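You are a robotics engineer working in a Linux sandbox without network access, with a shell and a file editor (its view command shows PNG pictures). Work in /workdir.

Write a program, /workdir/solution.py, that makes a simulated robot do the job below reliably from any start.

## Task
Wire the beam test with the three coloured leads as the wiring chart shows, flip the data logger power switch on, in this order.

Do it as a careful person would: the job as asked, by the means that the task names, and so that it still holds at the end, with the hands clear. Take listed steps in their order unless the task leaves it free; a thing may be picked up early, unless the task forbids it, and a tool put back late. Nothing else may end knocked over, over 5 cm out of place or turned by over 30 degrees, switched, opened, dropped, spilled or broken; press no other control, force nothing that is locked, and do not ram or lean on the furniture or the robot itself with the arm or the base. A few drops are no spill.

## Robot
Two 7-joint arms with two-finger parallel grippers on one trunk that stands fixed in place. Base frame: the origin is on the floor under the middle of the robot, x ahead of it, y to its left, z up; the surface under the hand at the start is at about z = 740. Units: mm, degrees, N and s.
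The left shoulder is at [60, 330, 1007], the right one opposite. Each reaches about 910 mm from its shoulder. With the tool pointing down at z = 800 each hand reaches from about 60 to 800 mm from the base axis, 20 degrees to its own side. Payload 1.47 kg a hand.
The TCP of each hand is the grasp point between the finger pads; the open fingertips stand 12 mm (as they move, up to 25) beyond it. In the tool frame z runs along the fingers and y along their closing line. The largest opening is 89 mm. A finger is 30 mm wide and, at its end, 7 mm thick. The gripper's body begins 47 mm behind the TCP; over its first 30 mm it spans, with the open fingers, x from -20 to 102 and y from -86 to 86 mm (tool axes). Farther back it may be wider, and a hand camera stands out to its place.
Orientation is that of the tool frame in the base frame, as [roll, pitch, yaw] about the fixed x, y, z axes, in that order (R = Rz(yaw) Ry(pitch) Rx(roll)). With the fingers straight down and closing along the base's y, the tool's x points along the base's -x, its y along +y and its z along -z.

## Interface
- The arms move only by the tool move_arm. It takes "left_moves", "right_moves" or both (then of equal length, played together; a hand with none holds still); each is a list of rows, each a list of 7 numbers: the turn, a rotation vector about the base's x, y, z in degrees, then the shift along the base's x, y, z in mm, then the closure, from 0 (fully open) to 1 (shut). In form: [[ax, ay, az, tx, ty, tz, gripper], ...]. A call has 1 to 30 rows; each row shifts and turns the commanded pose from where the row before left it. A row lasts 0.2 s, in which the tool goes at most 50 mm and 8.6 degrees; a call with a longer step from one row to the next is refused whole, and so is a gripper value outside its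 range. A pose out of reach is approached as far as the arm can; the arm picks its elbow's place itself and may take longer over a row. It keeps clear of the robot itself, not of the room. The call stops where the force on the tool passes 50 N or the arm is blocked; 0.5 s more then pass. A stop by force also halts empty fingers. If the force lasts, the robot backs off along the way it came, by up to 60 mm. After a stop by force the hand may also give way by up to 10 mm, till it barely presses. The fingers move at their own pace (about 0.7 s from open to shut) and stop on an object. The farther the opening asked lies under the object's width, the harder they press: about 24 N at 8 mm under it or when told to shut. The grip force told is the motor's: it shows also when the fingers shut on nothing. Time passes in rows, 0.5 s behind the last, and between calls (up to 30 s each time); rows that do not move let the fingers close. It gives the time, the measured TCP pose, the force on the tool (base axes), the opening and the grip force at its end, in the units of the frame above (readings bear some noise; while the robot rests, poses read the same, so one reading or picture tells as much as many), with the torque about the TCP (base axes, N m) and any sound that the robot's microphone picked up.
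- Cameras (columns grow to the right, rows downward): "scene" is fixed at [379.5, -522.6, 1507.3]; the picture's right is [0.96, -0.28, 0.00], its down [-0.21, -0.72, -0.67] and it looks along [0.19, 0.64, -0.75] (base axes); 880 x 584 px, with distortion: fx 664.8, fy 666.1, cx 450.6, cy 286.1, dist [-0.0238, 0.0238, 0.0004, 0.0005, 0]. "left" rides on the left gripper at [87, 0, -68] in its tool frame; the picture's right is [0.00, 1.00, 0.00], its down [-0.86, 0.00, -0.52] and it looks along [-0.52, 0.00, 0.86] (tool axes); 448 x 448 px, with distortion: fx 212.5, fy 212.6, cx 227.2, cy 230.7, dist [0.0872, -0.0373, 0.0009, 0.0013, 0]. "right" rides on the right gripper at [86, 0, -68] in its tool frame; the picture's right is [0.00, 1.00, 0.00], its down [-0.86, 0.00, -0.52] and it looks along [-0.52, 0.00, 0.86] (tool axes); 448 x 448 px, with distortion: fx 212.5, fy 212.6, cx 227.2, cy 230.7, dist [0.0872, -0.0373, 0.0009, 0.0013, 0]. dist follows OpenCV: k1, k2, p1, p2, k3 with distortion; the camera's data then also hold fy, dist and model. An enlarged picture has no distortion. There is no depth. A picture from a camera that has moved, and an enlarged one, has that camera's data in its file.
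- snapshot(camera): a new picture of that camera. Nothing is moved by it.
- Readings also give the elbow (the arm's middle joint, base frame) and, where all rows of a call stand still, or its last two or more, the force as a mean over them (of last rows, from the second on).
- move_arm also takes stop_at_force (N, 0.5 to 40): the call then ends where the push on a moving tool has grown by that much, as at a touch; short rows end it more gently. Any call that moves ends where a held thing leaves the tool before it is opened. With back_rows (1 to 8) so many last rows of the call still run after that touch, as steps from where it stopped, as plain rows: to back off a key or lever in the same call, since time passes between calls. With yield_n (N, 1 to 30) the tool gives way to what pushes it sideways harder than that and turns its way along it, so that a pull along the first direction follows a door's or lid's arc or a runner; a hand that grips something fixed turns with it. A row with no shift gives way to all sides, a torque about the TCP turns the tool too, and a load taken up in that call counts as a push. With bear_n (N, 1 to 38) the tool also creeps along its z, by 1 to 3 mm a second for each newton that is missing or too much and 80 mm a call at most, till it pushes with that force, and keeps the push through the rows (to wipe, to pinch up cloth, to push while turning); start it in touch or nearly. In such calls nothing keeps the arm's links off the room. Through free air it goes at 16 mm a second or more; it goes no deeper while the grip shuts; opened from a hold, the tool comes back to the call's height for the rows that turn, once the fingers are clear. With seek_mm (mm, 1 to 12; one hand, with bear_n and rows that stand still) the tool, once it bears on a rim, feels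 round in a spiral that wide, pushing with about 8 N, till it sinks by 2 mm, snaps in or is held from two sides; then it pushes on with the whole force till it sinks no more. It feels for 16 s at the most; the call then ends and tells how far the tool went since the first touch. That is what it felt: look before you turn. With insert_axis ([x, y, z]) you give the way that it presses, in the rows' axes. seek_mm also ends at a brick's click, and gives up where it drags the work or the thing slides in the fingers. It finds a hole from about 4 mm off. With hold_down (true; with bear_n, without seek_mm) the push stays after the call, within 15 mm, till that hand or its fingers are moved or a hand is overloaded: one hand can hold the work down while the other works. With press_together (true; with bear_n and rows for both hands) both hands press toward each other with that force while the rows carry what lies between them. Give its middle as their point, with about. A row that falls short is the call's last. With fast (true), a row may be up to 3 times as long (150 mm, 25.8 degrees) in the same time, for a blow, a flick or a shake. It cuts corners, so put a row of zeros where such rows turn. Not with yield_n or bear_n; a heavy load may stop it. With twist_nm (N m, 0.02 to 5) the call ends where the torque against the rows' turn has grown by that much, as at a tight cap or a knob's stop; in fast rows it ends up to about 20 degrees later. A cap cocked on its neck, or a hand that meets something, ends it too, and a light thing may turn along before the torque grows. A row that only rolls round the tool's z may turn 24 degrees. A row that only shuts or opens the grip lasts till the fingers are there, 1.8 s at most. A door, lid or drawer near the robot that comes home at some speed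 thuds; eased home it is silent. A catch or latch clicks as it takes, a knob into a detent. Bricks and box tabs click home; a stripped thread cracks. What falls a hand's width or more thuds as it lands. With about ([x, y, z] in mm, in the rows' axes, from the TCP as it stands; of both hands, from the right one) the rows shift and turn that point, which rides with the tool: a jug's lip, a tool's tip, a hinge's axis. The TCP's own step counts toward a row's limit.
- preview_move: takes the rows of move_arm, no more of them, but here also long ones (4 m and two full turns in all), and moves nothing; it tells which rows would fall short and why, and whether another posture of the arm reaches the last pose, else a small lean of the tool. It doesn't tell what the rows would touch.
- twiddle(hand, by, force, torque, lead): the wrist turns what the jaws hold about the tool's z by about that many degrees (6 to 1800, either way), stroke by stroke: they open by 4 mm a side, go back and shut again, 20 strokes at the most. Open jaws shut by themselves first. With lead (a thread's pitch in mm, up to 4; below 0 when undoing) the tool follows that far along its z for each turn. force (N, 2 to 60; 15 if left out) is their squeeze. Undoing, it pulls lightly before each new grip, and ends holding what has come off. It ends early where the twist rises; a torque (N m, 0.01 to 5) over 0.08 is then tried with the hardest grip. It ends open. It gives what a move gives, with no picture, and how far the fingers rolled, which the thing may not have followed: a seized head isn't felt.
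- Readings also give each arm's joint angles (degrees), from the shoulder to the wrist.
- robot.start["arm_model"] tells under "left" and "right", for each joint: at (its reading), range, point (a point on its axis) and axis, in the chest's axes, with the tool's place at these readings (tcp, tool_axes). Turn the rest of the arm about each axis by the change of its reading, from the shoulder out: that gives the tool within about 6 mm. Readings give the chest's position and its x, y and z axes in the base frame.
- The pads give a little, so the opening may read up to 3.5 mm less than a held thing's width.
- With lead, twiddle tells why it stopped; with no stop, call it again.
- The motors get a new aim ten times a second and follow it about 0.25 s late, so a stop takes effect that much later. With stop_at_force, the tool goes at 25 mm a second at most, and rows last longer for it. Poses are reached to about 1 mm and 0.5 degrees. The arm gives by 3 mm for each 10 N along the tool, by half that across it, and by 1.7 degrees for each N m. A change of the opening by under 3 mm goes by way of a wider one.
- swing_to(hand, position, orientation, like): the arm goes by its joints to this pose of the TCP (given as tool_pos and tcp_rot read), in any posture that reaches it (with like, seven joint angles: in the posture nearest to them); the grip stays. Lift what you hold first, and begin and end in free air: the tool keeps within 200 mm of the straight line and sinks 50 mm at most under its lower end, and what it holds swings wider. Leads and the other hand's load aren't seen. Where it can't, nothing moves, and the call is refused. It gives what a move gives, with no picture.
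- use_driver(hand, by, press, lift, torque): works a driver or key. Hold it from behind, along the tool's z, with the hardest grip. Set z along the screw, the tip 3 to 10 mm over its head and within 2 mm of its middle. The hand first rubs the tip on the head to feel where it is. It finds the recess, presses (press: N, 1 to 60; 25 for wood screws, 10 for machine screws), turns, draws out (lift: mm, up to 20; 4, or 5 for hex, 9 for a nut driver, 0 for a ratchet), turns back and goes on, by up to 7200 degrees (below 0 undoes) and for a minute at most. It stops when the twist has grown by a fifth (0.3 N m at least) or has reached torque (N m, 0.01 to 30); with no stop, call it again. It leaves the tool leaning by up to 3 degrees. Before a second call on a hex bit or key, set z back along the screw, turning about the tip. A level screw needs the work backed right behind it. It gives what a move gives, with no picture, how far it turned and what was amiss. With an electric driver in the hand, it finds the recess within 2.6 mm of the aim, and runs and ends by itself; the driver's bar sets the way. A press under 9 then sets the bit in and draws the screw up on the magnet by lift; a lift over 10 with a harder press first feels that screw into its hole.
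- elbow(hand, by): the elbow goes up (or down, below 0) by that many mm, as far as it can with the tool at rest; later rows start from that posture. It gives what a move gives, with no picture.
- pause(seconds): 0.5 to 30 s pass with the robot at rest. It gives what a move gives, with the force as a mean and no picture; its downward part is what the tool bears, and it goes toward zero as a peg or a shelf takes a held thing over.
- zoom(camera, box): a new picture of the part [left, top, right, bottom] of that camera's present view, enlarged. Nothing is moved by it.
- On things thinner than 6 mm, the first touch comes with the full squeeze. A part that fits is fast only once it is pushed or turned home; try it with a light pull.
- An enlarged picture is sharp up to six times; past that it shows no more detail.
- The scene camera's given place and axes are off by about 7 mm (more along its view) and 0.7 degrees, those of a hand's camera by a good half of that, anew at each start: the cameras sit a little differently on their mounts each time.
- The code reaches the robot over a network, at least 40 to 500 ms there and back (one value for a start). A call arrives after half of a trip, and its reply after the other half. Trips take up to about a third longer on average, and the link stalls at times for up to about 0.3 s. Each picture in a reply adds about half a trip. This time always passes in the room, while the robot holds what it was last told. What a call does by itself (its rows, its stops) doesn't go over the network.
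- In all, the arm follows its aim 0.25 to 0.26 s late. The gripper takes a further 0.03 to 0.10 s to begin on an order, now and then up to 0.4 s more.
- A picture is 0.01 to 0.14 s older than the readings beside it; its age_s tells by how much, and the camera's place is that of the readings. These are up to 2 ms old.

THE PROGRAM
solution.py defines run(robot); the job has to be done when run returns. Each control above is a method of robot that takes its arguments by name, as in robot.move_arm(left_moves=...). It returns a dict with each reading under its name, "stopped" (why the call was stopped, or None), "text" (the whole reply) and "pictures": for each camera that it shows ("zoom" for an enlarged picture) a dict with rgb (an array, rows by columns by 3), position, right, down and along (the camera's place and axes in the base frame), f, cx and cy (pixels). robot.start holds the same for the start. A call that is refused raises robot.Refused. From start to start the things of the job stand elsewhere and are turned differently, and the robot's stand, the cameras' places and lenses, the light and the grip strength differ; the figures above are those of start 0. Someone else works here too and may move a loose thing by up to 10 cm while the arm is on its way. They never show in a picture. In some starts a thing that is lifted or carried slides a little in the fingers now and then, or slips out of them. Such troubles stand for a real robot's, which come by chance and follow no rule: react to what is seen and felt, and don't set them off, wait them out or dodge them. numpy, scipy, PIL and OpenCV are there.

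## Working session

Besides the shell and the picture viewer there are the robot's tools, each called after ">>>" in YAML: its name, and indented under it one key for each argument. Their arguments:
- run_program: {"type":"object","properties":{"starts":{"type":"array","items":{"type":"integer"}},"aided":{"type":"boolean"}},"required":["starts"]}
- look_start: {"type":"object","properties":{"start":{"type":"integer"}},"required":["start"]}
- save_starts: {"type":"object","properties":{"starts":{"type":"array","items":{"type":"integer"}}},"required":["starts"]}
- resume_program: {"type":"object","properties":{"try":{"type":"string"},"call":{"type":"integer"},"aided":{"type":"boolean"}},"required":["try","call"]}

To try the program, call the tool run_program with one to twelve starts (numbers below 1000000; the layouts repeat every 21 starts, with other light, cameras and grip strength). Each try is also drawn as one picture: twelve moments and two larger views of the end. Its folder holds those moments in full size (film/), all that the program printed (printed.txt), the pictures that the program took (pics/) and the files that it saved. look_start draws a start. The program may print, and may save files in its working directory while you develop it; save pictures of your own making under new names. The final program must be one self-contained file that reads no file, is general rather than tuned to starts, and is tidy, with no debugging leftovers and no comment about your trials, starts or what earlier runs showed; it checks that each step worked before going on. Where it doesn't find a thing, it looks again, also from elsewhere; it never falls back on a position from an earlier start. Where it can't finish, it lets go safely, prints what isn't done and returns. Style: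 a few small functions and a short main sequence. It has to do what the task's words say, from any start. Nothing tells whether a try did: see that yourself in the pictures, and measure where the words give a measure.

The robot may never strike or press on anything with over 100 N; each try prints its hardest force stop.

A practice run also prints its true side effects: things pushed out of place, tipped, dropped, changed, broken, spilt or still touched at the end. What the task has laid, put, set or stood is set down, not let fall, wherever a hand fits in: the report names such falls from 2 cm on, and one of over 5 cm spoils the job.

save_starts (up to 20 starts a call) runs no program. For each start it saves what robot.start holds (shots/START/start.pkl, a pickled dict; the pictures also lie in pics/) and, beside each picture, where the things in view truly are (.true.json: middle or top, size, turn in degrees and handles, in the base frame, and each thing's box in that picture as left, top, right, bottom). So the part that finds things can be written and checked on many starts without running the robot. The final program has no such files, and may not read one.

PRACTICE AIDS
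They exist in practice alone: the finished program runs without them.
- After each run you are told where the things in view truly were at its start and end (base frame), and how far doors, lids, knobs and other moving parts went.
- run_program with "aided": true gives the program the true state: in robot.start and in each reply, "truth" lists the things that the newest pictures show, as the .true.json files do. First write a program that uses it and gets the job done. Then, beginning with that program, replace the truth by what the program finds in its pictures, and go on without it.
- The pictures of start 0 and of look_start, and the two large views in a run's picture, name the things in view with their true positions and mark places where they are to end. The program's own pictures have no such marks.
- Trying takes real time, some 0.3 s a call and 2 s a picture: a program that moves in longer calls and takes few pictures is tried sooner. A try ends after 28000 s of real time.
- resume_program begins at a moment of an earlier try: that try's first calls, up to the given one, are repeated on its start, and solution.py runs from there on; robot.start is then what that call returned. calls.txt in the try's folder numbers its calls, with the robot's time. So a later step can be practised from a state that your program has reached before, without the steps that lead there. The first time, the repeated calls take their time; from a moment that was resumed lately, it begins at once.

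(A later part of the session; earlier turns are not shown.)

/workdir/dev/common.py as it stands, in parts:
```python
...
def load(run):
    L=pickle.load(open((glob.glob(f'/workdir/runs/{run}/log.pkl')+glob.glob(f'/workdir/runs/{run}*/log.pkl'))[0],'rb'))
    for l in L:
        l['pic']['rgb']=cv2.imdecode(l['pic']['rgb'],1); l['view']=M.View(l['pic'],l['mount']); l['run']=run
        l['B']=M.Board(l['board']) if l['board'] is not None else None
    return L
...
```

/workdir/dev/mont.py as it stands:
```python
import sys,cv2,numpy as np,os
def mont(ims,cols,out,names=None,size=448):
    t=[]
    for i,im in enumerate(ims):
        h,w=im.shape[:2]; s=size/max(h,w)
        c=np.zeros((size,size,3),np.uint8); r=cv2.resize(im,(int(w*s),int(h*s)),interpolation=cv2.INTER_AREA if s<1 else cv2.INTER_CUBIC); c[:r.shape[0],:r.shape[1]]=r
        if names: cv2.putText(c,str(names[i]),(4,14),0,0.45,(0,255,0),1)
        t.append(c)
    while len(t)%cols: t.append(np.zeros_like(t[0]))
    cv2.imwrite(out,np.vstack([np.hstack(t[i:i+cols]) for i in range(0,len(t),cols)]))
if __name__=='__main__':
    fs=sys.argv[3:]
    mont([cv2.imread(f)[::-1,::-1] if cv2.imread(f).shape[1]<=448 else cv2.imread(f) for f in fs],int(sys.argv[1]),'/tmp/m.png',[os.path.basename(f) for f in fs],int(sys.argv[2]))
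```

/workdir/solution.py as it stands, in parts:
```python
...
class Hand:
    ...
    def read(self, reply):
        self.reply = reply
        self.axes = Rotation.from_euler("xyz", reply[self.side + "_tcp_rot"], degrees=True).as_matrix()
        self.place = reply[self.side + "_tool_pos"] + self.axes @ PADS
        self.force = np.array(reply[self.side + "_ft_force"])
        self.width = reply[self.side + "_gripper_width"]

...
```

>>> run_program:
  starts: [210000,231003,252006,273008,294011,315013,336014,357016,378019,420001,630012,840015]

```text
start 210000: the program ran to its end; ended at 448 s after 284 calls; force stops 0; side effects: none; picture: runs/023_start210000/film.png
truly, at the start (base frame, mm): red signal lead middle [625.0, 235.0, 755.0]; red plug middle [637.0, 362.0, 759.0], turned -38.0 degrees; red plug middle [638.0, 108.0, 759.0], turned -142.0 degrees; blue signal lead middle [625.0, -105.0, 755.0]; blue plug middle [637.0, 22.0, 759.0], turned -38.0 degrees; blue plug middle [638.0, -232.0, 759.0], turned -142.0 degrees; yellow signal lead middle [546.0, 62.0, 754.0]; yellow plug middle [555.0, 311.0, 759.0], turned 0.0 degrees; yellow plug middle [555.0, -181.0, 759.0], turned 180.0 degrees; data logger power switch middle [686.0, -195.0, 783.0], turned to -0.0 degrees (shut 0.0, open 44.0); beam test board middle [640.0, 65.0, 813.0], turned -90.0 degrees
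truly, at the end (base frame, mm): red signal lead middle [662.0, 190.0, 777.0]; red plug middle [697.0, 245.0, 794.0], turned -90.0 degrees; red plug middle [697.0, 131.0, 794.0], turned -90.0 degrees; blue signal lead middle [656.0, -16.0, 782.0]; blue plug middle [697.0, 59.0, 794.0], turned -90.0 degrees; blue plug middle [696.0, -90.0, 794.0], turned -90.0 degrees; yellow signal lead middle [601.0, 136.0, 770.0]; yellow plug middle [698.0, 325.0, 794.0], turned -90.0 degrees; yellow plug middle [696.0, -40.0, 794.0], turned -90.0 degrees; data logger power switch middle [686.0, -207.0, 783.0], turned to 44.0 degrees (shut 0.0, open 44.0); beam test board middle [641.0, 65.0, 813.0], turned -90.0 degrees; folded blue t-shirt middle [842.0, -399.0, 779.0], turned 91.0 degrees; green t-shirt middle [860.0, -399.0, 801.0], its own corners (two of the hem, then the upper outer ends) [[740.0, -423.0, 802.0], [742.0, -358.0, 799.0], [828.0, -329.0, 799.0], [827.0, -472.0, 801.0]], the middle of its top edge [734.0, -402.0, 797.0], 27% lying open; folded blue t-shirt middle [849.0, -404.0, 758.0], turned 89.0 degrees; shirt board middle [845.0, -400.0, 744.0], turned -90.0 degrees
truly, parts that move: data logger power switch turns from 0 (shut) to 44 (open) degrees: -0 at the start, -0 to 44 on the way, 44 at the end

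start 231003: the program ran to its end; ended at 488 s after 283 calls; force stops 0; side effects: none; picture: runs/023_start231003/film.png
truly, at the start (base frame, mm): red signal lead middle [619.0, 187.0, 755.0]; red plug middle [630.0, 314.0, 759.0], turned -38.0 degrees; red plug middle [633.0, 60.0, 759.0], turned -141.0 degrees; blue signal lead middle [623.0, -153.0, 755.0]; blue plug middle [633.0, -26.0, 759.0], turned -38.0 degrees; blue plug middle [636.0, -280.0, 759.0], turned -141.0 degrees; yellow signal lead middle [541.0, 13.0, 754.0]; yellow plug middle [548.0, 262.0, 759.0], turned 0.0 degrees; yellow plug middle [553.0, -230.0, 759.0], turned -180.0 degrees; data logger power switch middle [684.0, -243.0, 783.0], turned to -0.0 degrees (shut 0.0, open 44.0)
truly, at the end (base frame, mm): red signal lead middle [654.0, 142.0, 776.0]; red plug middle [690.0, 198.0, 794.0], turned -90.0 degrees; red plug middle [691.0, 83.0, 794.0], turned -89.0 degrees; blue signal lead middle [652.0, -64.0, 781.0]; blue plug middle [692.0, 12.0, 794.0], turned -90.0 degrees; blue plug middle [693.0, -138.0, 794.0], turned -89.0 degrees; yellow signal lead middle [596.0, 87.0, 770.0]; yellow plug middle [690.0, 277.0, 794.0], turned -90.0 degrees; yellow plug middle [693.0, -88.0, 794.0], turned -90.0 degrees; data logger power switch middle [684.0, -254.0, 783.0], turned to 44.0 degrees (shut 0.0, open 44.0); beam test board middle [636.0, 17.0, 813.0], turned -90.0 degrees; folded blue t-shirt middle [842.0, -449.0, 779.0], turned 91.0 degrees; green t-shirt middle [860.0, -449.0, 801.0], its own corners (two of the hem, then the upper outer ends) [[740.0, -473.0, 802.0], [742.0, -408.0, 799.0], [828.0, -379.0, 799.0], [827.0, -522.0, 801.0]], the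 middle of its top edge [734.0, -452.0, 797.0], 27% lying open
truly, parts that move: data logger power switch turns from 0 (shut) to 44 (open) degrees: -0 at the start, -0 to 44 on the way, 44 at the end

start 252006: the program ran to its end; ended at 443 s after 283 calls; force stops 0; side effects: none; picture: runs/023_start252006/film.png
truly, at the start (base frame, mm): red signal lead middle [625.0, 185.0, 755.0]; red plug middle [637.0, 312.0, 759.0], turned -38.0 degrees; red plug middle [638.0, 58.0, 759.0], turned -142.0 degrees; blue signal lead middle [625.0, -155.0, 755.0]; blue plug middle [637.0, -28.0, 759.0], turned -38.0 degrees; blue plug middle [638.0, -282.0, 759.0], turned -142.0 degrees; yellow signal lead middle [546.0, 12.0, 754.0]; yellow plug middle [555.0, 261.0, 759.0], turned 0.0 degrees; yellow plug middle [555.0, -231.0, 759.0], turned 180.0 degrees; data logger power switch middle [686.0, -245.0, 783.0], turned to -0.0 degrees (shut 0.0, open 44.0); beam test board middle [640.0, 15.0, 813.0], turned -90.0 degrees
truly, at the end (base frame, mm): red signal lead middle [661.0, 140.0, 777.0]; red plug middle [696.0, 195.0, 794.0], turned -90.0 degrees; red plug middle [696.0, 81.0, 794.0], turned -90.0 degrees; blue signal lead middle [655.0, -66.0, 780.0]; blue plug middle [696.0, 9.0, 794.0], turned -90.0 degrees; blue plug middle [695.0, -140.0, 794.0], turned -90.0 degrees; yellow signal lead middle [601.0, 86.0, 770.0]; yellow plug middle [696.0, 275.0, 794.0], turned -90.0 degrees; yellow plug middle [696.0, -90.0, 794.0], turned -90.0 degrees; data logger power switch middle [686.0, -257.0, 783.0], turned to 44.0 degrees (shut 0.0, open 44.0); beam test board middle [640.0, 15.0, 813.0], turned -90.0 degrees; folded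 blue t-shirt middle [842.0, -449.0, 779.0], turned 91.0 degrees; green t-shirt middle [860.0, -449.0, 801.0], its own corners (two of the hem, then the upper outer ends) [[740.0, -473.0, 802.0], [742.0, -408.0, 799.0], [828.0, -379.0, 799.0], [827.0, -522.0, 801.0]], the middle of its top edge [734.0, -452.0, 797.0], 27% lying open
truly, parts that move: data logger power switch turns from 0 (shut) to 44 (open) degrees: -0 at the start, -0 to 44 on the way, 44 at the end

start 273008: the program ran to its end; ended at 467 s after 285 calls; force stops 0; side effects: none; picture: runs/023_start273008/film.png
truly, at the start (base frame, mm): red signal lead middle [625.0, 185.0, 755.0]; red plug middle [637.0, 312.0, 759.0], turned -38.0 degrees; red plug middle [638.0, 58.0, 759.0], turned -142.0 degrees; blue signal lead middle [625.0, -155.0, 755.0]; blue plug middle [637.0, -28.0, 759.0], turned -38.0 degrees; blue plug middle [638.0, -282.0, 759.0], turned -142.0 degrees; yellow signal lead middle [546.0, 12.0, 754.0]; yellow plug middle [555.0, 261.0, 759.0], turned 0.0 degrees; yellow plug middle [555.0, -231.0, 759.0], turned 180.0 degrees; data logger power switch middle [686.0, -245.0, 783.0], turned to -0.0 degrees (shut 0.0, open 44.0)
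truly, at the end (base frame, mm): red signal lead middle [660.0, 140.0, 777.0]; red plug middle [696.0, 195.0, 794.0], turned -90.0 degrees; red plug middle [696.0, 81.0, 794.0], turned -90.0 degrees; blue signal lead middle [654.0, -66.0, 778.0]; blue plug middle [696.0, 9.0, 794.0], turned -90.0 degrees; blue plug middle [696.0, -140.0, 794.0], turned -90.0 degrees; yellow signal lead middle [600.0, 86.0, 770.0]; yellow plug middle [696.0, 275.0, 794.0], turned -90.0 degrees; yellow plug middle [696.0, -90.0, 794.0], turned -90.0 degrees; data logger power switch middle [686.0, -257.0, 783.0], turned to 44.0 degrees (shut 0.0, open 44.0); beam test board middle [640.0, 15.0, 813.0], turned -90.0 degrees; folded blue t-shirt middle [842.0, -449.0, 779.0], turned 91.0 degrees; green t-shirt middle [860.0, -449.0, 801.0], its own corners (two of the hem, then the upper outer ends) [[740.0, -473.0, 802.0], [742.0, -408.0, 799.0], [828.0, -379.0, 799.0], [827.0, -522.0, 801.0]], the middle of its top edge [734.0, -452.0, 797.0], 27% lying open
truly, parts that move: data logger power switch turns from 0 (shut) to 44 (open) degrees: -0 at the start, -0 to 44 on the way, 44 at the end

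start 294011: the program ran to its end; ended at 473 s after 284 calls; force stops 0; side effects: none; picture: runs/023_start294011/film.png
truly, at the start (base frame, mm): red signal lead middle [625.0, 185.0, 755.0]; red plug middle [637.0, 312.0, 759.0], turned -38.0 degrees; red plug middle [638.0, 58.0, 759.0], turned -142.0 degrees; blue signal lead middle [625.0, -155.0, 755.0]; blue plug middle [637.0, -28.0, 759.0], turned -38.0 degrees; blue plug middle [638.0, -282.0, 759.0], turned -142.0 degrees; yellow signal lead middle [546.0, 12.0, 754.0]; yellow plug middle [555.0, 261.0, 759.0], turned 0.0 degrees; yellow plug middle [555.0, -231.0, 759.0], turned 180.0 degrees; data logger power switch middle [686.0, -245.0, 783.0], turned to -0.0 degrees (shut 0.0, open 44.0); beam test board middle [640.0, 15.0, 813.0], turned -90.0 degrees
truly, at the end (base frame, mm): red signal lead middle [660.0, 140.0, 776.0]; red plug middle [696.0, 195.0, 794.0], turned -90.0 degrees; red plug middle [695.0, 81.0, 794.0], turned -90.0 degrees; blue signal lead middle [655.0, -66.0, 779.0]; blue plug middle [696.0, 9.0, 794.0], turned -90.0 degrees; blue plug middle [696.0, -140.0, 794.0], turned -90.0 degrees; yellow signal lead middle [601.0, 86.0, 770.0]; yellow plug middle [696.0, 275.0, 794.0], turned -90.0 degrees; yellow plug middle [696.0, -90.0, 794.0], turned -90.0 degrees; data logger power switch middle [686.0, -257.0, 783.0], turned to 44.0 degrees (shut 0.0, open 44.0); beam test board middle [640.0, 15.0, 813.0], turned -90.0 degrees; folded blue t-shirt middle [842.0, -449.0, 779.0], turned 91.0 degrees; green t-shirt middle [860.0, -449.0, 801.0], its own corners (two of the hem, then the upper outer ends) [[740.0, -473.0, 802.0], [742.0, -408.0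, 799.0], [828.0, -379.0, 799.0], [827.0, -522.0, 801.0]], the middle of its top edge [734.0, -452.0, 797.0], 27% lying open
truly, parts that move: data logger power switch turns from 0 (shut) to 44 (open) degrees: -0 at the start, -0 to 44 on the way, 44 at the end

start 315013: the program ran to its end; ended at 461 s after 283 calls; force stops 0; side effects: none; picture: runs/023_start315013/film.png
truly, at the start (base frame, mm): red signal lead middle [613.0, 284.0, 755.0]; red plug middle [623.0, 412.0, 759.0], turned -38.0 degrees; red plug middle [627.0, 158.0, 759.0], turned -141.0 degrees; blue signal lead middle [618.0, -56.0, 755.0]; blue plug middle [628.0, 72.0, 759.0], turned -38.0 degrees; blue plug middle [633.0, -182.0, 759.0], turned -141.0 degrees; yellow signal lead middle [536.0, 110.0, 754.0]; yellow plug middle [541.0, 359.0, 759.0], turned 1.0 degrees; yellow plug middle [550.0, -133.0, 759.0], turned -179.0 degrees; data logger power switch middle [681.0, -145.0, 783.0], turned to -0.0 degrees (shut 0.0, open 44.0)
truly, at the end (base frame, mm): red signal lead middle [648.0, 240.0, 776.0]; red plug middle [683.0, 296.0, 794.0], turned -89.0 degrees; red plug middle [685.0, 181.0, 794.0], turned -89.0 degrees; blue signal lead middle [646.0, 34.0, 779.0]; blue plug middle [686.0, 110.0, 794.0], turned -89.0 degrees; blue plug middle [689.0, -40.0, 794.0], turned -89.0 degrees; yellow signal lead middle [590.0, 184.0, 770.0]; yellow plug middle [682.0, 375.0, 794.0], turned -89.0 degrees; yellow plug middle [688.0, 11.0, 794.0], turned -89.0 degrees; data logger power switch middle [681.0, -156.0, 783.0], turned to 44.0 degrees (shut 0.0, open 44.0); beam test board middle [630.0, 115.0, 813.0], turned -89.0 degrees; folded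 blue t-shirt middle [842.0, -349.0, 779.0], turned 91.0 degrees; green t-shirt middle [860.0, -349.0, 801.0], its own corners (two of the hem, then the upper outer ends) [[740.0, -373.0, 802.0], [742.0, -308.0, 799.0], [828.0, -279.0, 799.0], [827.0, -422.0, 801.0]], the middle of its top edge [734.0, -352.0, 797.0], 27% lying open; folded blue t-shirt middle [849.0, -354.0, 758.0], turned 89.0 degrees; shirt board middle [845.0, -350.0, 744.0], turned -90.0 degrees
truly, parts that move: data logger power switch turns from 0 (shut) to 44 (open) degrees: -0 at the start, -0 to 44 on the way, 44 at the end

start 336014: the program ran to its end; ended at 521 s after 282 calls; force stops 0; side effects: none; picture: runs/023_start336014/film.png
truly, at the start (base frame, mm): red signal lead middle [621.0, 140.0, 755.0]; red plug middle [632.0, 267.0, 759.0], turned -38.0 degrees; red plug middle [635.0, 13.0, 759.0], turned -141.0 degrees; blue signal lead middle [626.0, -201.0, 755.0]; blue plug middle [636.0, -73.0, 759.0], turned -38.0 degrees; blue plug middle [640.0, -327.0, 759.0], turned -141.0 degrees; yellow signal lead middle [544.0, -35.0, 754.0]; yellow plug middle [550.0, 215.0, 759.0], turned 1.0 degrees; yellow plug middle [557.0, -277.0, 759.0], turned -179.0 degrees; data logger power switch middle [688.0, -290.0, 783.0], turned to -0.0 degrees (shut 0.0, open 44.0); beam test board middle [638.0, -30.0, 813.0], turned -89.0 degrees; green t-shirt middle [860.0, -499.0, 801.0], its own corners (two of the hem, then the upper outer ends) [[740.0, -523.0, 802.0], [742.0, -458.0, 799.0], [828.0, -429.0, 799.0], [827.0, -572.0, 801.0]], the middle of its top edge [734.0, -502.0, 797.0], 27% lying open; folded blue t-shirt middle [842.0, -499.0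, 779.0], turned 91.0 degrees; folded blue t-shirt middle [849.0, -504.0, 758.0], turned 89.0 degrees; shirt board middle [845.0, -500.0, 744.0], turned -90.0 degrees; wiring chart middle [897.0, -90.0, 873.0], turned -91.0 degrees
truly, at the end (base frame, mm): red signal lead middle [657.0, 95.0, 776.0]; red plug middle [692.0, 151.0, 794.0], turned -90.0 degrees; red plug middle [694.0, 36.0, 794.0], turned -89.0 degrees; blue signal lead middle [655.0, -111.0, 781.0]; blue plug middle [694.0, -35.0, 794.0], turned -89.0 degrees; blue plug middle [696.0, -185.0, 794.0], turned -89.0 degrees; yellow signal lead middle [598.0, 40.0, 770.0]; yellow plug middle [691.0, 231.0, 794.0], turned -89.0 degrees; yellow plug middle [696.0, -134.0, 794.0], turned -89.0 degrees; data logger power switch middle [688.0, -301.0, 783.0], turned to 44.0 degrees (shut 0.0, open 44.0); beam test board middle [638.0, -30.0, 813.0], turned -89.0 degrees
truly, parts that move: data logger power switch turns from 0 (shut) to 44 (open) degrees: -0 at the start, -0 to 44 on the way, 44 at the end

start 357016: the program ran to its end; ended at 477 s after 286 calls; force stops 0; side effects: none; picture: runs/023_start357016/film.png
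truly, at the start (base frame, mm): red signal lead middle [625.0, 185.0, 755.0]; red plug middle [637.0, 312.0, 759.0], turned -38.0 degrees; red plug middle [638.0, 58.0, 759.0], turned -142.0 degrees; blue signal lead middle [625.0, -155.0, 755.0]; blue plug middle [637.0, -28.0, 759.0], turned -38.0 degrees; blue plug middle [638.0, -282.0, 759.0], turned -142.0 degrees; yellow signal lead middle [546.0, 12.0, 754.0]; yellow plug middle [555.0, 261.0, 759.0], turned 0.0 degrees; yellow plug middle [555.0, -231.0, 759.0], turned 180.0 degrees; data logger power switch middle [686.0, -245.0, 783.0], turned to -0.0 degrees (shut 0.0, open 44.0)
truly, at the end (base frame, mm): red signal lead middle [660.0, 140.0, 776.0]; red plug middle [695.0, 195.0, 794.0], turned -90.0 degrees; red plug middle [696.0, 81.0, 794.0], turned -90.0 degrees; blue signal lead middle [656.0, -66.0, 781.0]; blue plug middle [696.0, 9.0, 794.0], turned -90.0 degrees; blue plug middle [696.0, -140.0, 794.0], turned -90.0 degrees; yellow signal lead middle [601.0, 86.0, 770.0]; yellow plug middle [696.0, 275.0, 794.0], turned -90.0 degrees; yellow plug middle [696.0, -90.0, 794.0], turned -90.0 degrees; data logger power switch middle [686.0, -257.0, 783.0], turned to 44.0 degrees (shut 0.0, open 44.0); beam test board middle [640.0, 15.0, 813.0], turned -90.0 degrees; folded blue t-shirt middle [842.0, -449.0, 779.0], turned 91.0 degrees; green t-shirt middle [860.0, -449.0, 801.0], its own corners (two of the hem, then the upper outer ends) [[740.0, -473.0, 802.0], [742.0, -408.0, 799.0], [828.0, -379.0, 799.0], [827.0, -522.0, 801.0]], the middle of its top edge [734.0, -452.0, 797.0], 27% lying open
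truly, parts that move: data logger power switch turns from 0 (shut) to 44 (open) degrees: -0 at the start, -0 to 44 on the way, 44 at the end

start 378019: the program ran to its end; ended at 501 s after 284 calls; force stops 0; side effects: none; picture: runs/023_start378019/film.png
truly, at the start (base frame, mm): red signal lead middle [625.0, 135.0, 755.0]; red plug middle [637.0, 262.0, 759.0], turned -38.0 degrees; red plug middle [638.0, 8.0, 759.0], turned -142.0 degrees; blue signal lead middle [625.0, -205.0, 755.0]; blue plug middle [637.0, -78.0, 759.0], turned -38.0 degrees; blue plug middle [638.0, -332.0, 759.0], turned -142.0 degrees; yellow signal lead middle [546.0, -38.0, 754.0]; yellow plug middle [555.0, 211.0, 759.0], turned 0.0 degrees; yellow plug middle [555.0, -281.0, 759.0], turned 180.0 degrees; data logger power switch middle [686.0, -295.0, 783.0], turned to -0.0 degrees (shut 0.0, open 44.0); beam test board middle [640.0, -35.0, 813.0], turned -90.0 degrees
truly, at the end (base frame, mm): red signal lead middle [660.0, 90.0, 776.0]; red plug middle [696.0, 145.0, 794.0], turned -90.0 degrees; red plug middle [696.0, 31.0, 794.0], turned -90.0 degrees; blue signal lead middle [654.0, -116.0, 779.0]; blue plug middle [696.0, -41.0, 794.0], turned -90.0 degrees; blue plug middle [695.0, -190.0, 794.0], turned -90.0 degrees; yellow signal lead middle [600.0, 35.0, 770.0]; yellow plug middle [696.0, 225.0, 794.0], turned -90.0 degrees; yellow plug middle [696.0, -140.0, 794.0], turned -90.0 degrees; data logger power switch middle [686.0, -307.0, 783.0], turned to 44.0 degrees (shut 0.0, open 44.0); beam test board middle [640.0, -35.0, 813.0], turned -90.0 degrees
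truly, parts that move: data logger power switch turns from 0 (shut) to 44 (open) degrees: -0 at the start, -0 to 44 on the way, 44 at the end

start 420001: the program ran to its end; ended at 543 s after 282 calls; force stops 0; side effects: none; picture: runs/023_start420001/film.png
truly, at the start (base frame, mm): red signal lead middle [625.0, 185.0, 755.0]; red plug middle [637.0, 312.0, 759.0], turned -38.0 degrees; red plug middle [638.0, 58.0, 759.0], turned -142.0 degrees; blue signal lead middle [625.0, -155.0, 755.0]; blue plug middle [637.0, -28.0, 759.0], turned -38.0 degrees; blue plug middle [638.0, -282.0, 759.0], turned -142.0 degrees; yellow signal lead middle [546.0, 12.0, 754.0]; yellow plug middle [555.0, 261.0, 759.0], turned 0.0 degrees; yellow plug middle [555.0, -231.0, 759.0], turned 180.0 degrees; data logger power switch middle [686.0, -245.0, 783.0], turned to -0.0 degrees (shut 0.0, open 44.0); beam test board middle [640.0, 15.0, 813.0], turned -90.0 degrees
truly, at the end (base frame, mm): red signal lead middle [660.0, 140.0, 777.0]; red plug middle [696.0, 195.0, 794.0], turned -90.0 degrees; red plug middle [696.0, 81.0, 794.0], turned -90.0 degrees; blue signal lead middle [655.0, -66.0, 779.0]; blue plug middle [696.0, 9.0, 794.0], turned -90.0 degrees; blue plug middle [696.0, -140.0, 794.0], turned -90.0 degrees; yellow signal lead middle [600.0, 86.0, 770.0]; yellow plug middle [696.0, 275.0, 794.0], turned -90.0 degrees; yellow plug middle [696.0, -90.0, 794.0], turned -90.0 degrees; data logger power switch middle [686.0, -257.0, 783.0], turned to 44.0 degrees (shut 0.0, open 44.0); beam test board middle [640.0, 15.0, 813.0], turned -90.0 degrees; folded blue t-shirt middle [842.0, -449.0, 779.0], turned 91.0 degrees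; green t-shirt middle [860.0, -449.0, 801.0], its own corners (two of the hem, then the upper outer ends) [[740.0, -473.0, 802.0], [742.0, -408.0, 799.0], [828.0, -379.0, 799.0], [827.0, -522.0, 801.0]], the middle of its top edge [734.0, -452.0, 797.0], 27% lying open
truly, parts that move: data logger power switch turns from 0 (shut) to 44 (open) degrees: -0 at the start, -0 to 44 on the way, 44 at the end

start 630012: the program ran to its end; ended at 478 s after 308 calls; force stops 0; side effects: none; picture: runs/023_start630012/film.png
truly, at the start (base frame, mm): red signal lead middle [630.0, 294.0, 755.0]; red plug middle [644.0, 420.0, 759.0], turned -39.0 degrees; red plug middle [640.0, 167.0, 759.0], turned -142.0 degrees; blue signal lead middle [624.0, -46.0, 755.0]; blue plug middle [639.0, 81.0, 759.0], turned -39.0 degrees; blue plug middle [635.0, -173.0, 759.0], turned -142.0 degrees; yellow signal lead middle [547.0, 122.0, 754.0]; yellow plug middle [560.0, 371.0, 759.0], turned -1.0 degrees; yellow plug middle [553.0, -121.0, 759.0], turned 179.0 degrees; data logger power switch middle [684.0, -137.0, 783.0], turned to -0.0 degrees (shut 0.0, open 44.0); beam test board middle [642.0, 124.0, 813.0], turned -91.0 degrees
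truly, at the end (base frame, mm): red signal lead middle [664.0, 248.0, 777.0]; red plug middle [701.0, 303.0, 794.0], turned -91.0 degrees; red plug middle [699.0, 189.0, 794.0], turned -91.0 degrees; blue signal lead middle [655.0, 42.0, 779.0]; blue plug middle [698.0, 117.0, 794.0], turned -91.0 degrees; blue plug middle [695.0, -32.0, 794.0], turned -91.0 degrees; yellow signal lead middle [604.0, 195.0, 769.0]; yellow plug middle [702.0, 383.0, 794.0], turned -91.0 degrees; yellow plug middle [696.0, 18.0, 794.0], turned -91.0 degrees; data logger power switch middle [684.0, -149.0, 783.0], turned to 44.0 degrees (shut 0.0, open 44.0); beam test board middle [642.0, 124.0, 813.0], turned -91.0 degrees; folded blue t-shirt middle [842.0, -349.0, 779.0], turned 91.0 degrees; green t-shirt middle [860.0, -349.0, 801.0], its own corners (two of the hem, then the upper outer ends) [[740.0, -373.0, 802.0], [742.0, -308.0, 799.0], [828.0, -279.0, 799.0], [827.0, -422.0, 801.0]], the middle of its top edge [734.0, -352.0, 797.0], 27% lying open; folded blue t-shirt middle [849.0, -354.0, 758.0], turned 89.0 degrees; shirt board middle [845.0, -350.0, 744.0], turned -90.0 degrees
truly, parts that move: data logger power switch turns from 0 (shut) to 44 (open) degrees: -0 at the start, -0 to 44 on the way, 44 at the end
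yellow lead to FORCE: the plug slipped out of the fingers

start 840015: the program ran to its end; ended at 455 s after 282 calls; force stops 0; side effects: none; picture: runs/023_start840015/film.png
truly, at the start (base frame, mm): red signal lead middle [625.0, 185.0, 755.0]; red plug middle [637.0, 312.0, 759.0], turned -38.0 degrees; red plug middle [638.0, 58.0, 759.0], turned -142.0 degrees; blue signal lead middle [625.0, -155.0, 755.0]; blue plug middle [637.0, -28.0, 759.0], turned -38.0 degrees; blue plug middle [638.0, -282.0, 759.0], turned -142.0 degrees; yellow signal lead middle [546.0, 12.0, 754.0]; yellow plug middle [555.0, 261.0, 759.0], turned 0.0 degrees; yellow plug middle [555.0, -231.0, 759.0], turned 180.0 degrees; data logger power switch middle [686.0, -245.0, 783.0], turned to -0.0 degrees (shut 0.0, open 44.0); beam test board middle [640.0, 15.0, 813.0], turned -90.0 degrees
truly, at the end (base frame, mm): red signal lead middle [660.0, 140.0, 777.0]; red plug middle [696.0, 195.0, 794.0], turned -90.0 degrees; red plug middle [696.0, 81.0, 794.0], turned -90.0 degrees; blue signal lead middle [654.0, -66.0, 777.0]; blue plug middle [696.0, 9.0, 794.0], turned -90.0 degrees; blue plug middle [696.0, -140.0, 794.0], turned -90.0 degrees; yellow signal lead middle [600.0, 86.0, 770.0]; yellow plug middle [696.0, 275.0, 794.0], turned -90.0 degrees; yellow plug middle [696.0, -90.0, 794.0], turned -90.0 degrees; data logger power switch middle [686.0, -257.0, 783.0], turned to 44.0 degrees (shut 0.0, open 44.0); beam test board middle [640.0, 15.0, 813.0], turned -90.0 degrees; folded blue t-shirt middle [842.0, -449.0, 779.0], turned 91.0 degrees; green t-shirt middle [860.0, -449.0, 801.0], its own corners (two of the hem, then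 the upper outer ends) [[740.0, -473.0, 802.0], [742.0, -408.0, 799.0], [828.0, -379.0, 799.0], [827.0, -522.0, 801.0]], the middle of its top edge [734.0, -452.0, 797.0], 27% lying open
truly, parts that move: data logger power switch turns from 0 (shut) to 44 (open) degrees: -0 at the start, -0 to 44 on the way, 44 at the end
```

```bash
cd /workdir; cmp solution.py dev/final_v5.py && echo "solution.py is the tested file"; grep -H . runs/023_*/printed.txt; n=$(grep "swing_to" runs/023_start630012/calls.txt | sed -n 3p | cut -d' ' -f1); sed -n "$((n-14)),$((n+1))p" runs/023_start630012/calls.txt | tr '\n' ';'; echo; python - "$n" <<'E'
import glob,cv2,sys,os,json
sys.path.insert(0,'dev')
from mont import mont
d='runs/023_start630012'; n=int(sys.argv[1])
calls=[l.split() for l in open(d+'/calls.txt')]
k=sum(1 for c in calls if c[0].isdigit() and int(c[0])<n and c[3] in('zoom','snapshot'))
fs=[f for f in sorted(glob.glob(d+'/pics/*.png')) if not os.path.basename(f).startswith('000')]
print(len(fs),sum(1 for c in calls if c[0].isdigit() and c[3] in('zoom','snapshot')),k)
sel=fs[k-3:k+5]
for f in sel: print(os.path.basename(f),json.load(open(f[:-3]+'json')).get('position'))
mont([cv2.imread(f)[::-1,::-1] for f in sel],4,'/tmp/slip.png',[os.path.basename(f) for f in sel],330)
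ims=[];names=[]
for d in sorted(glob.glob('runs/023_*')):
    f=sorted(glob.glob(d+'/pics/*right.png'))[-2]
    ims.append(cv2.imread(f)[::-1,::-1][:300,:340]); names.append(d.split('start')[1])
mont(ims,4,'/tmp/m.png',names,360)
E
```

```text
solution.py is the tested file
runs/023_start630012/printed.txt:yellow lead to FORCE: the plug slipped out of the fingers
183 286.9 s move_arm;184 290.8 s move_arm;185 290.9 s snapshot;186 291.0 s zoom;187 292.9 s move_arm;188 293.9 s move_arm;189 296.4 s move_arm;190 301.2 s move_arm;191 303.4 s move_arm;192 305.1 s move_arm;193 306.7 s move_arm;194 309.6 s move_arm;195 311.0 s move_arm;196 314.4 s move_arm;197 315.2 s swing_to;198 317.0 s move_arm;
99 99 58
211_zoom.png [561.9, 256.9, 886.6]
218_left.png [506.6, 386.7, 870.8]
219_zoom.png [506.6, 386.7, 870.8]
237_left.png [444.1, 347.7, 958.9]
239_left.png [545.7, 383.4, 928.0]
240_zoom.png [545.7, 383.4, 928.0]
245_left.png [505.5, 386.3, 870.6]
246_zoom.png [505.5, 386.3, 870.6]
```

View /tmp/slip.png

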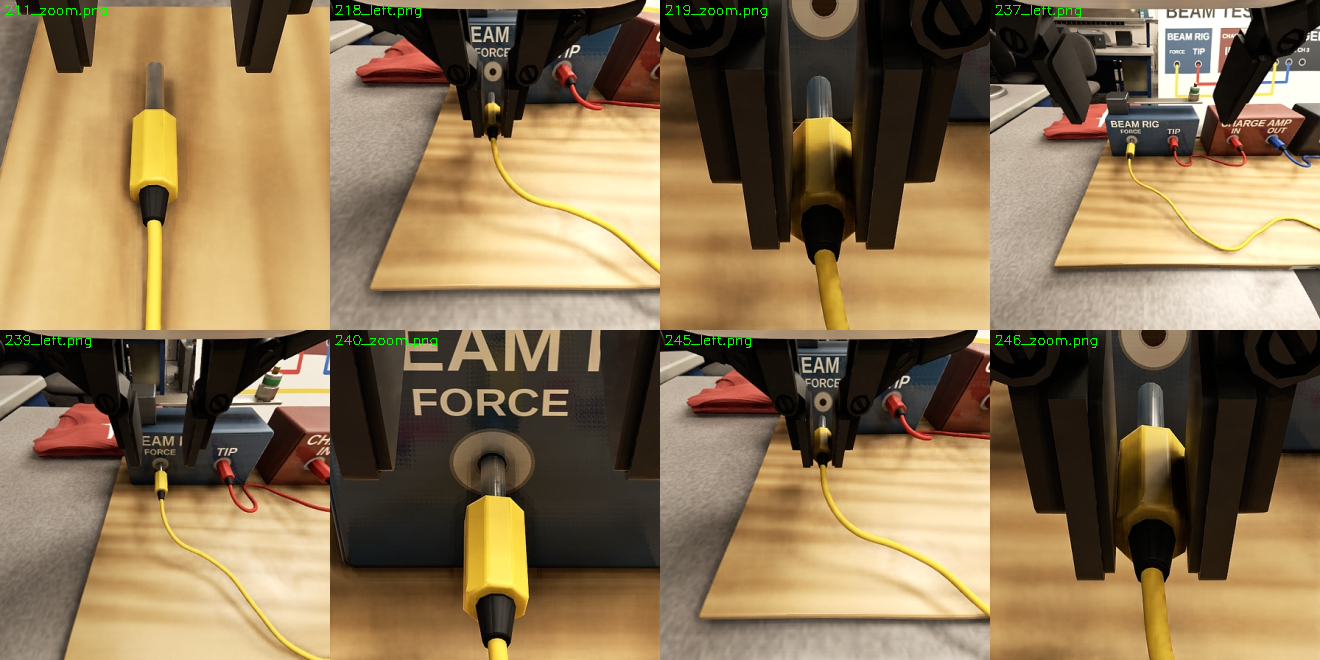

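View /tmp/m.png

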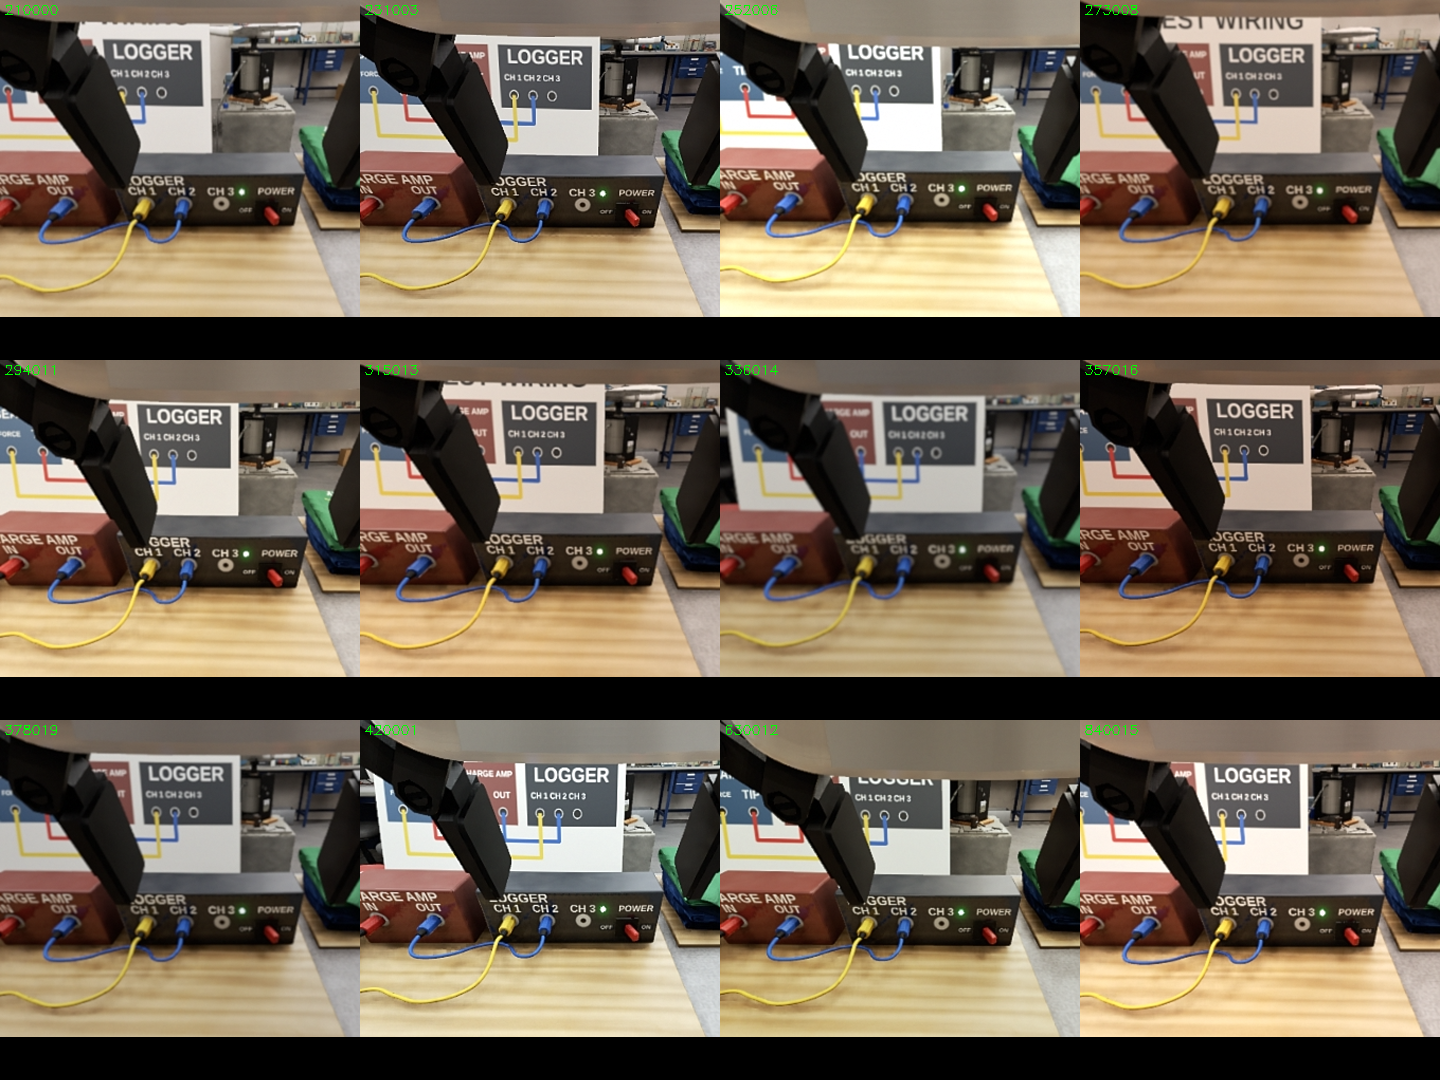

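View /workdir/runs/023_start630012/film.png

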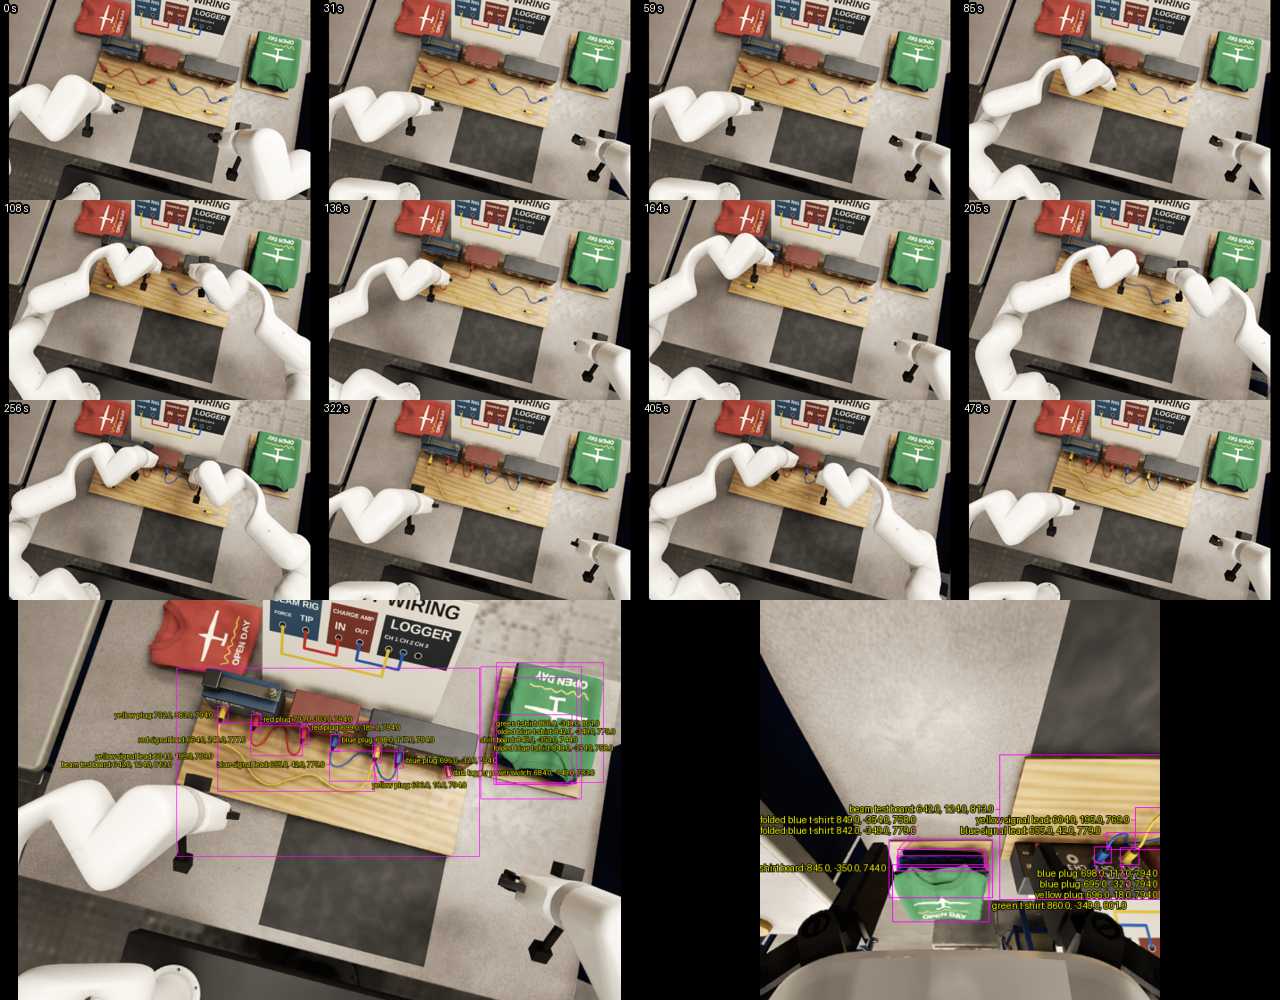

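```bash
cd /workdir && cmp solution.py dev/final_v5.py && echo same && python3 -c "import ast;ast.parse(open('solution.py').read());print('parses')" && wc -l solution.py && grep -nE "truth|open\(|imwrite|pickle|\.save\(" solution.py; echo done
```

```text
same
parses
882 solution.py
done
```

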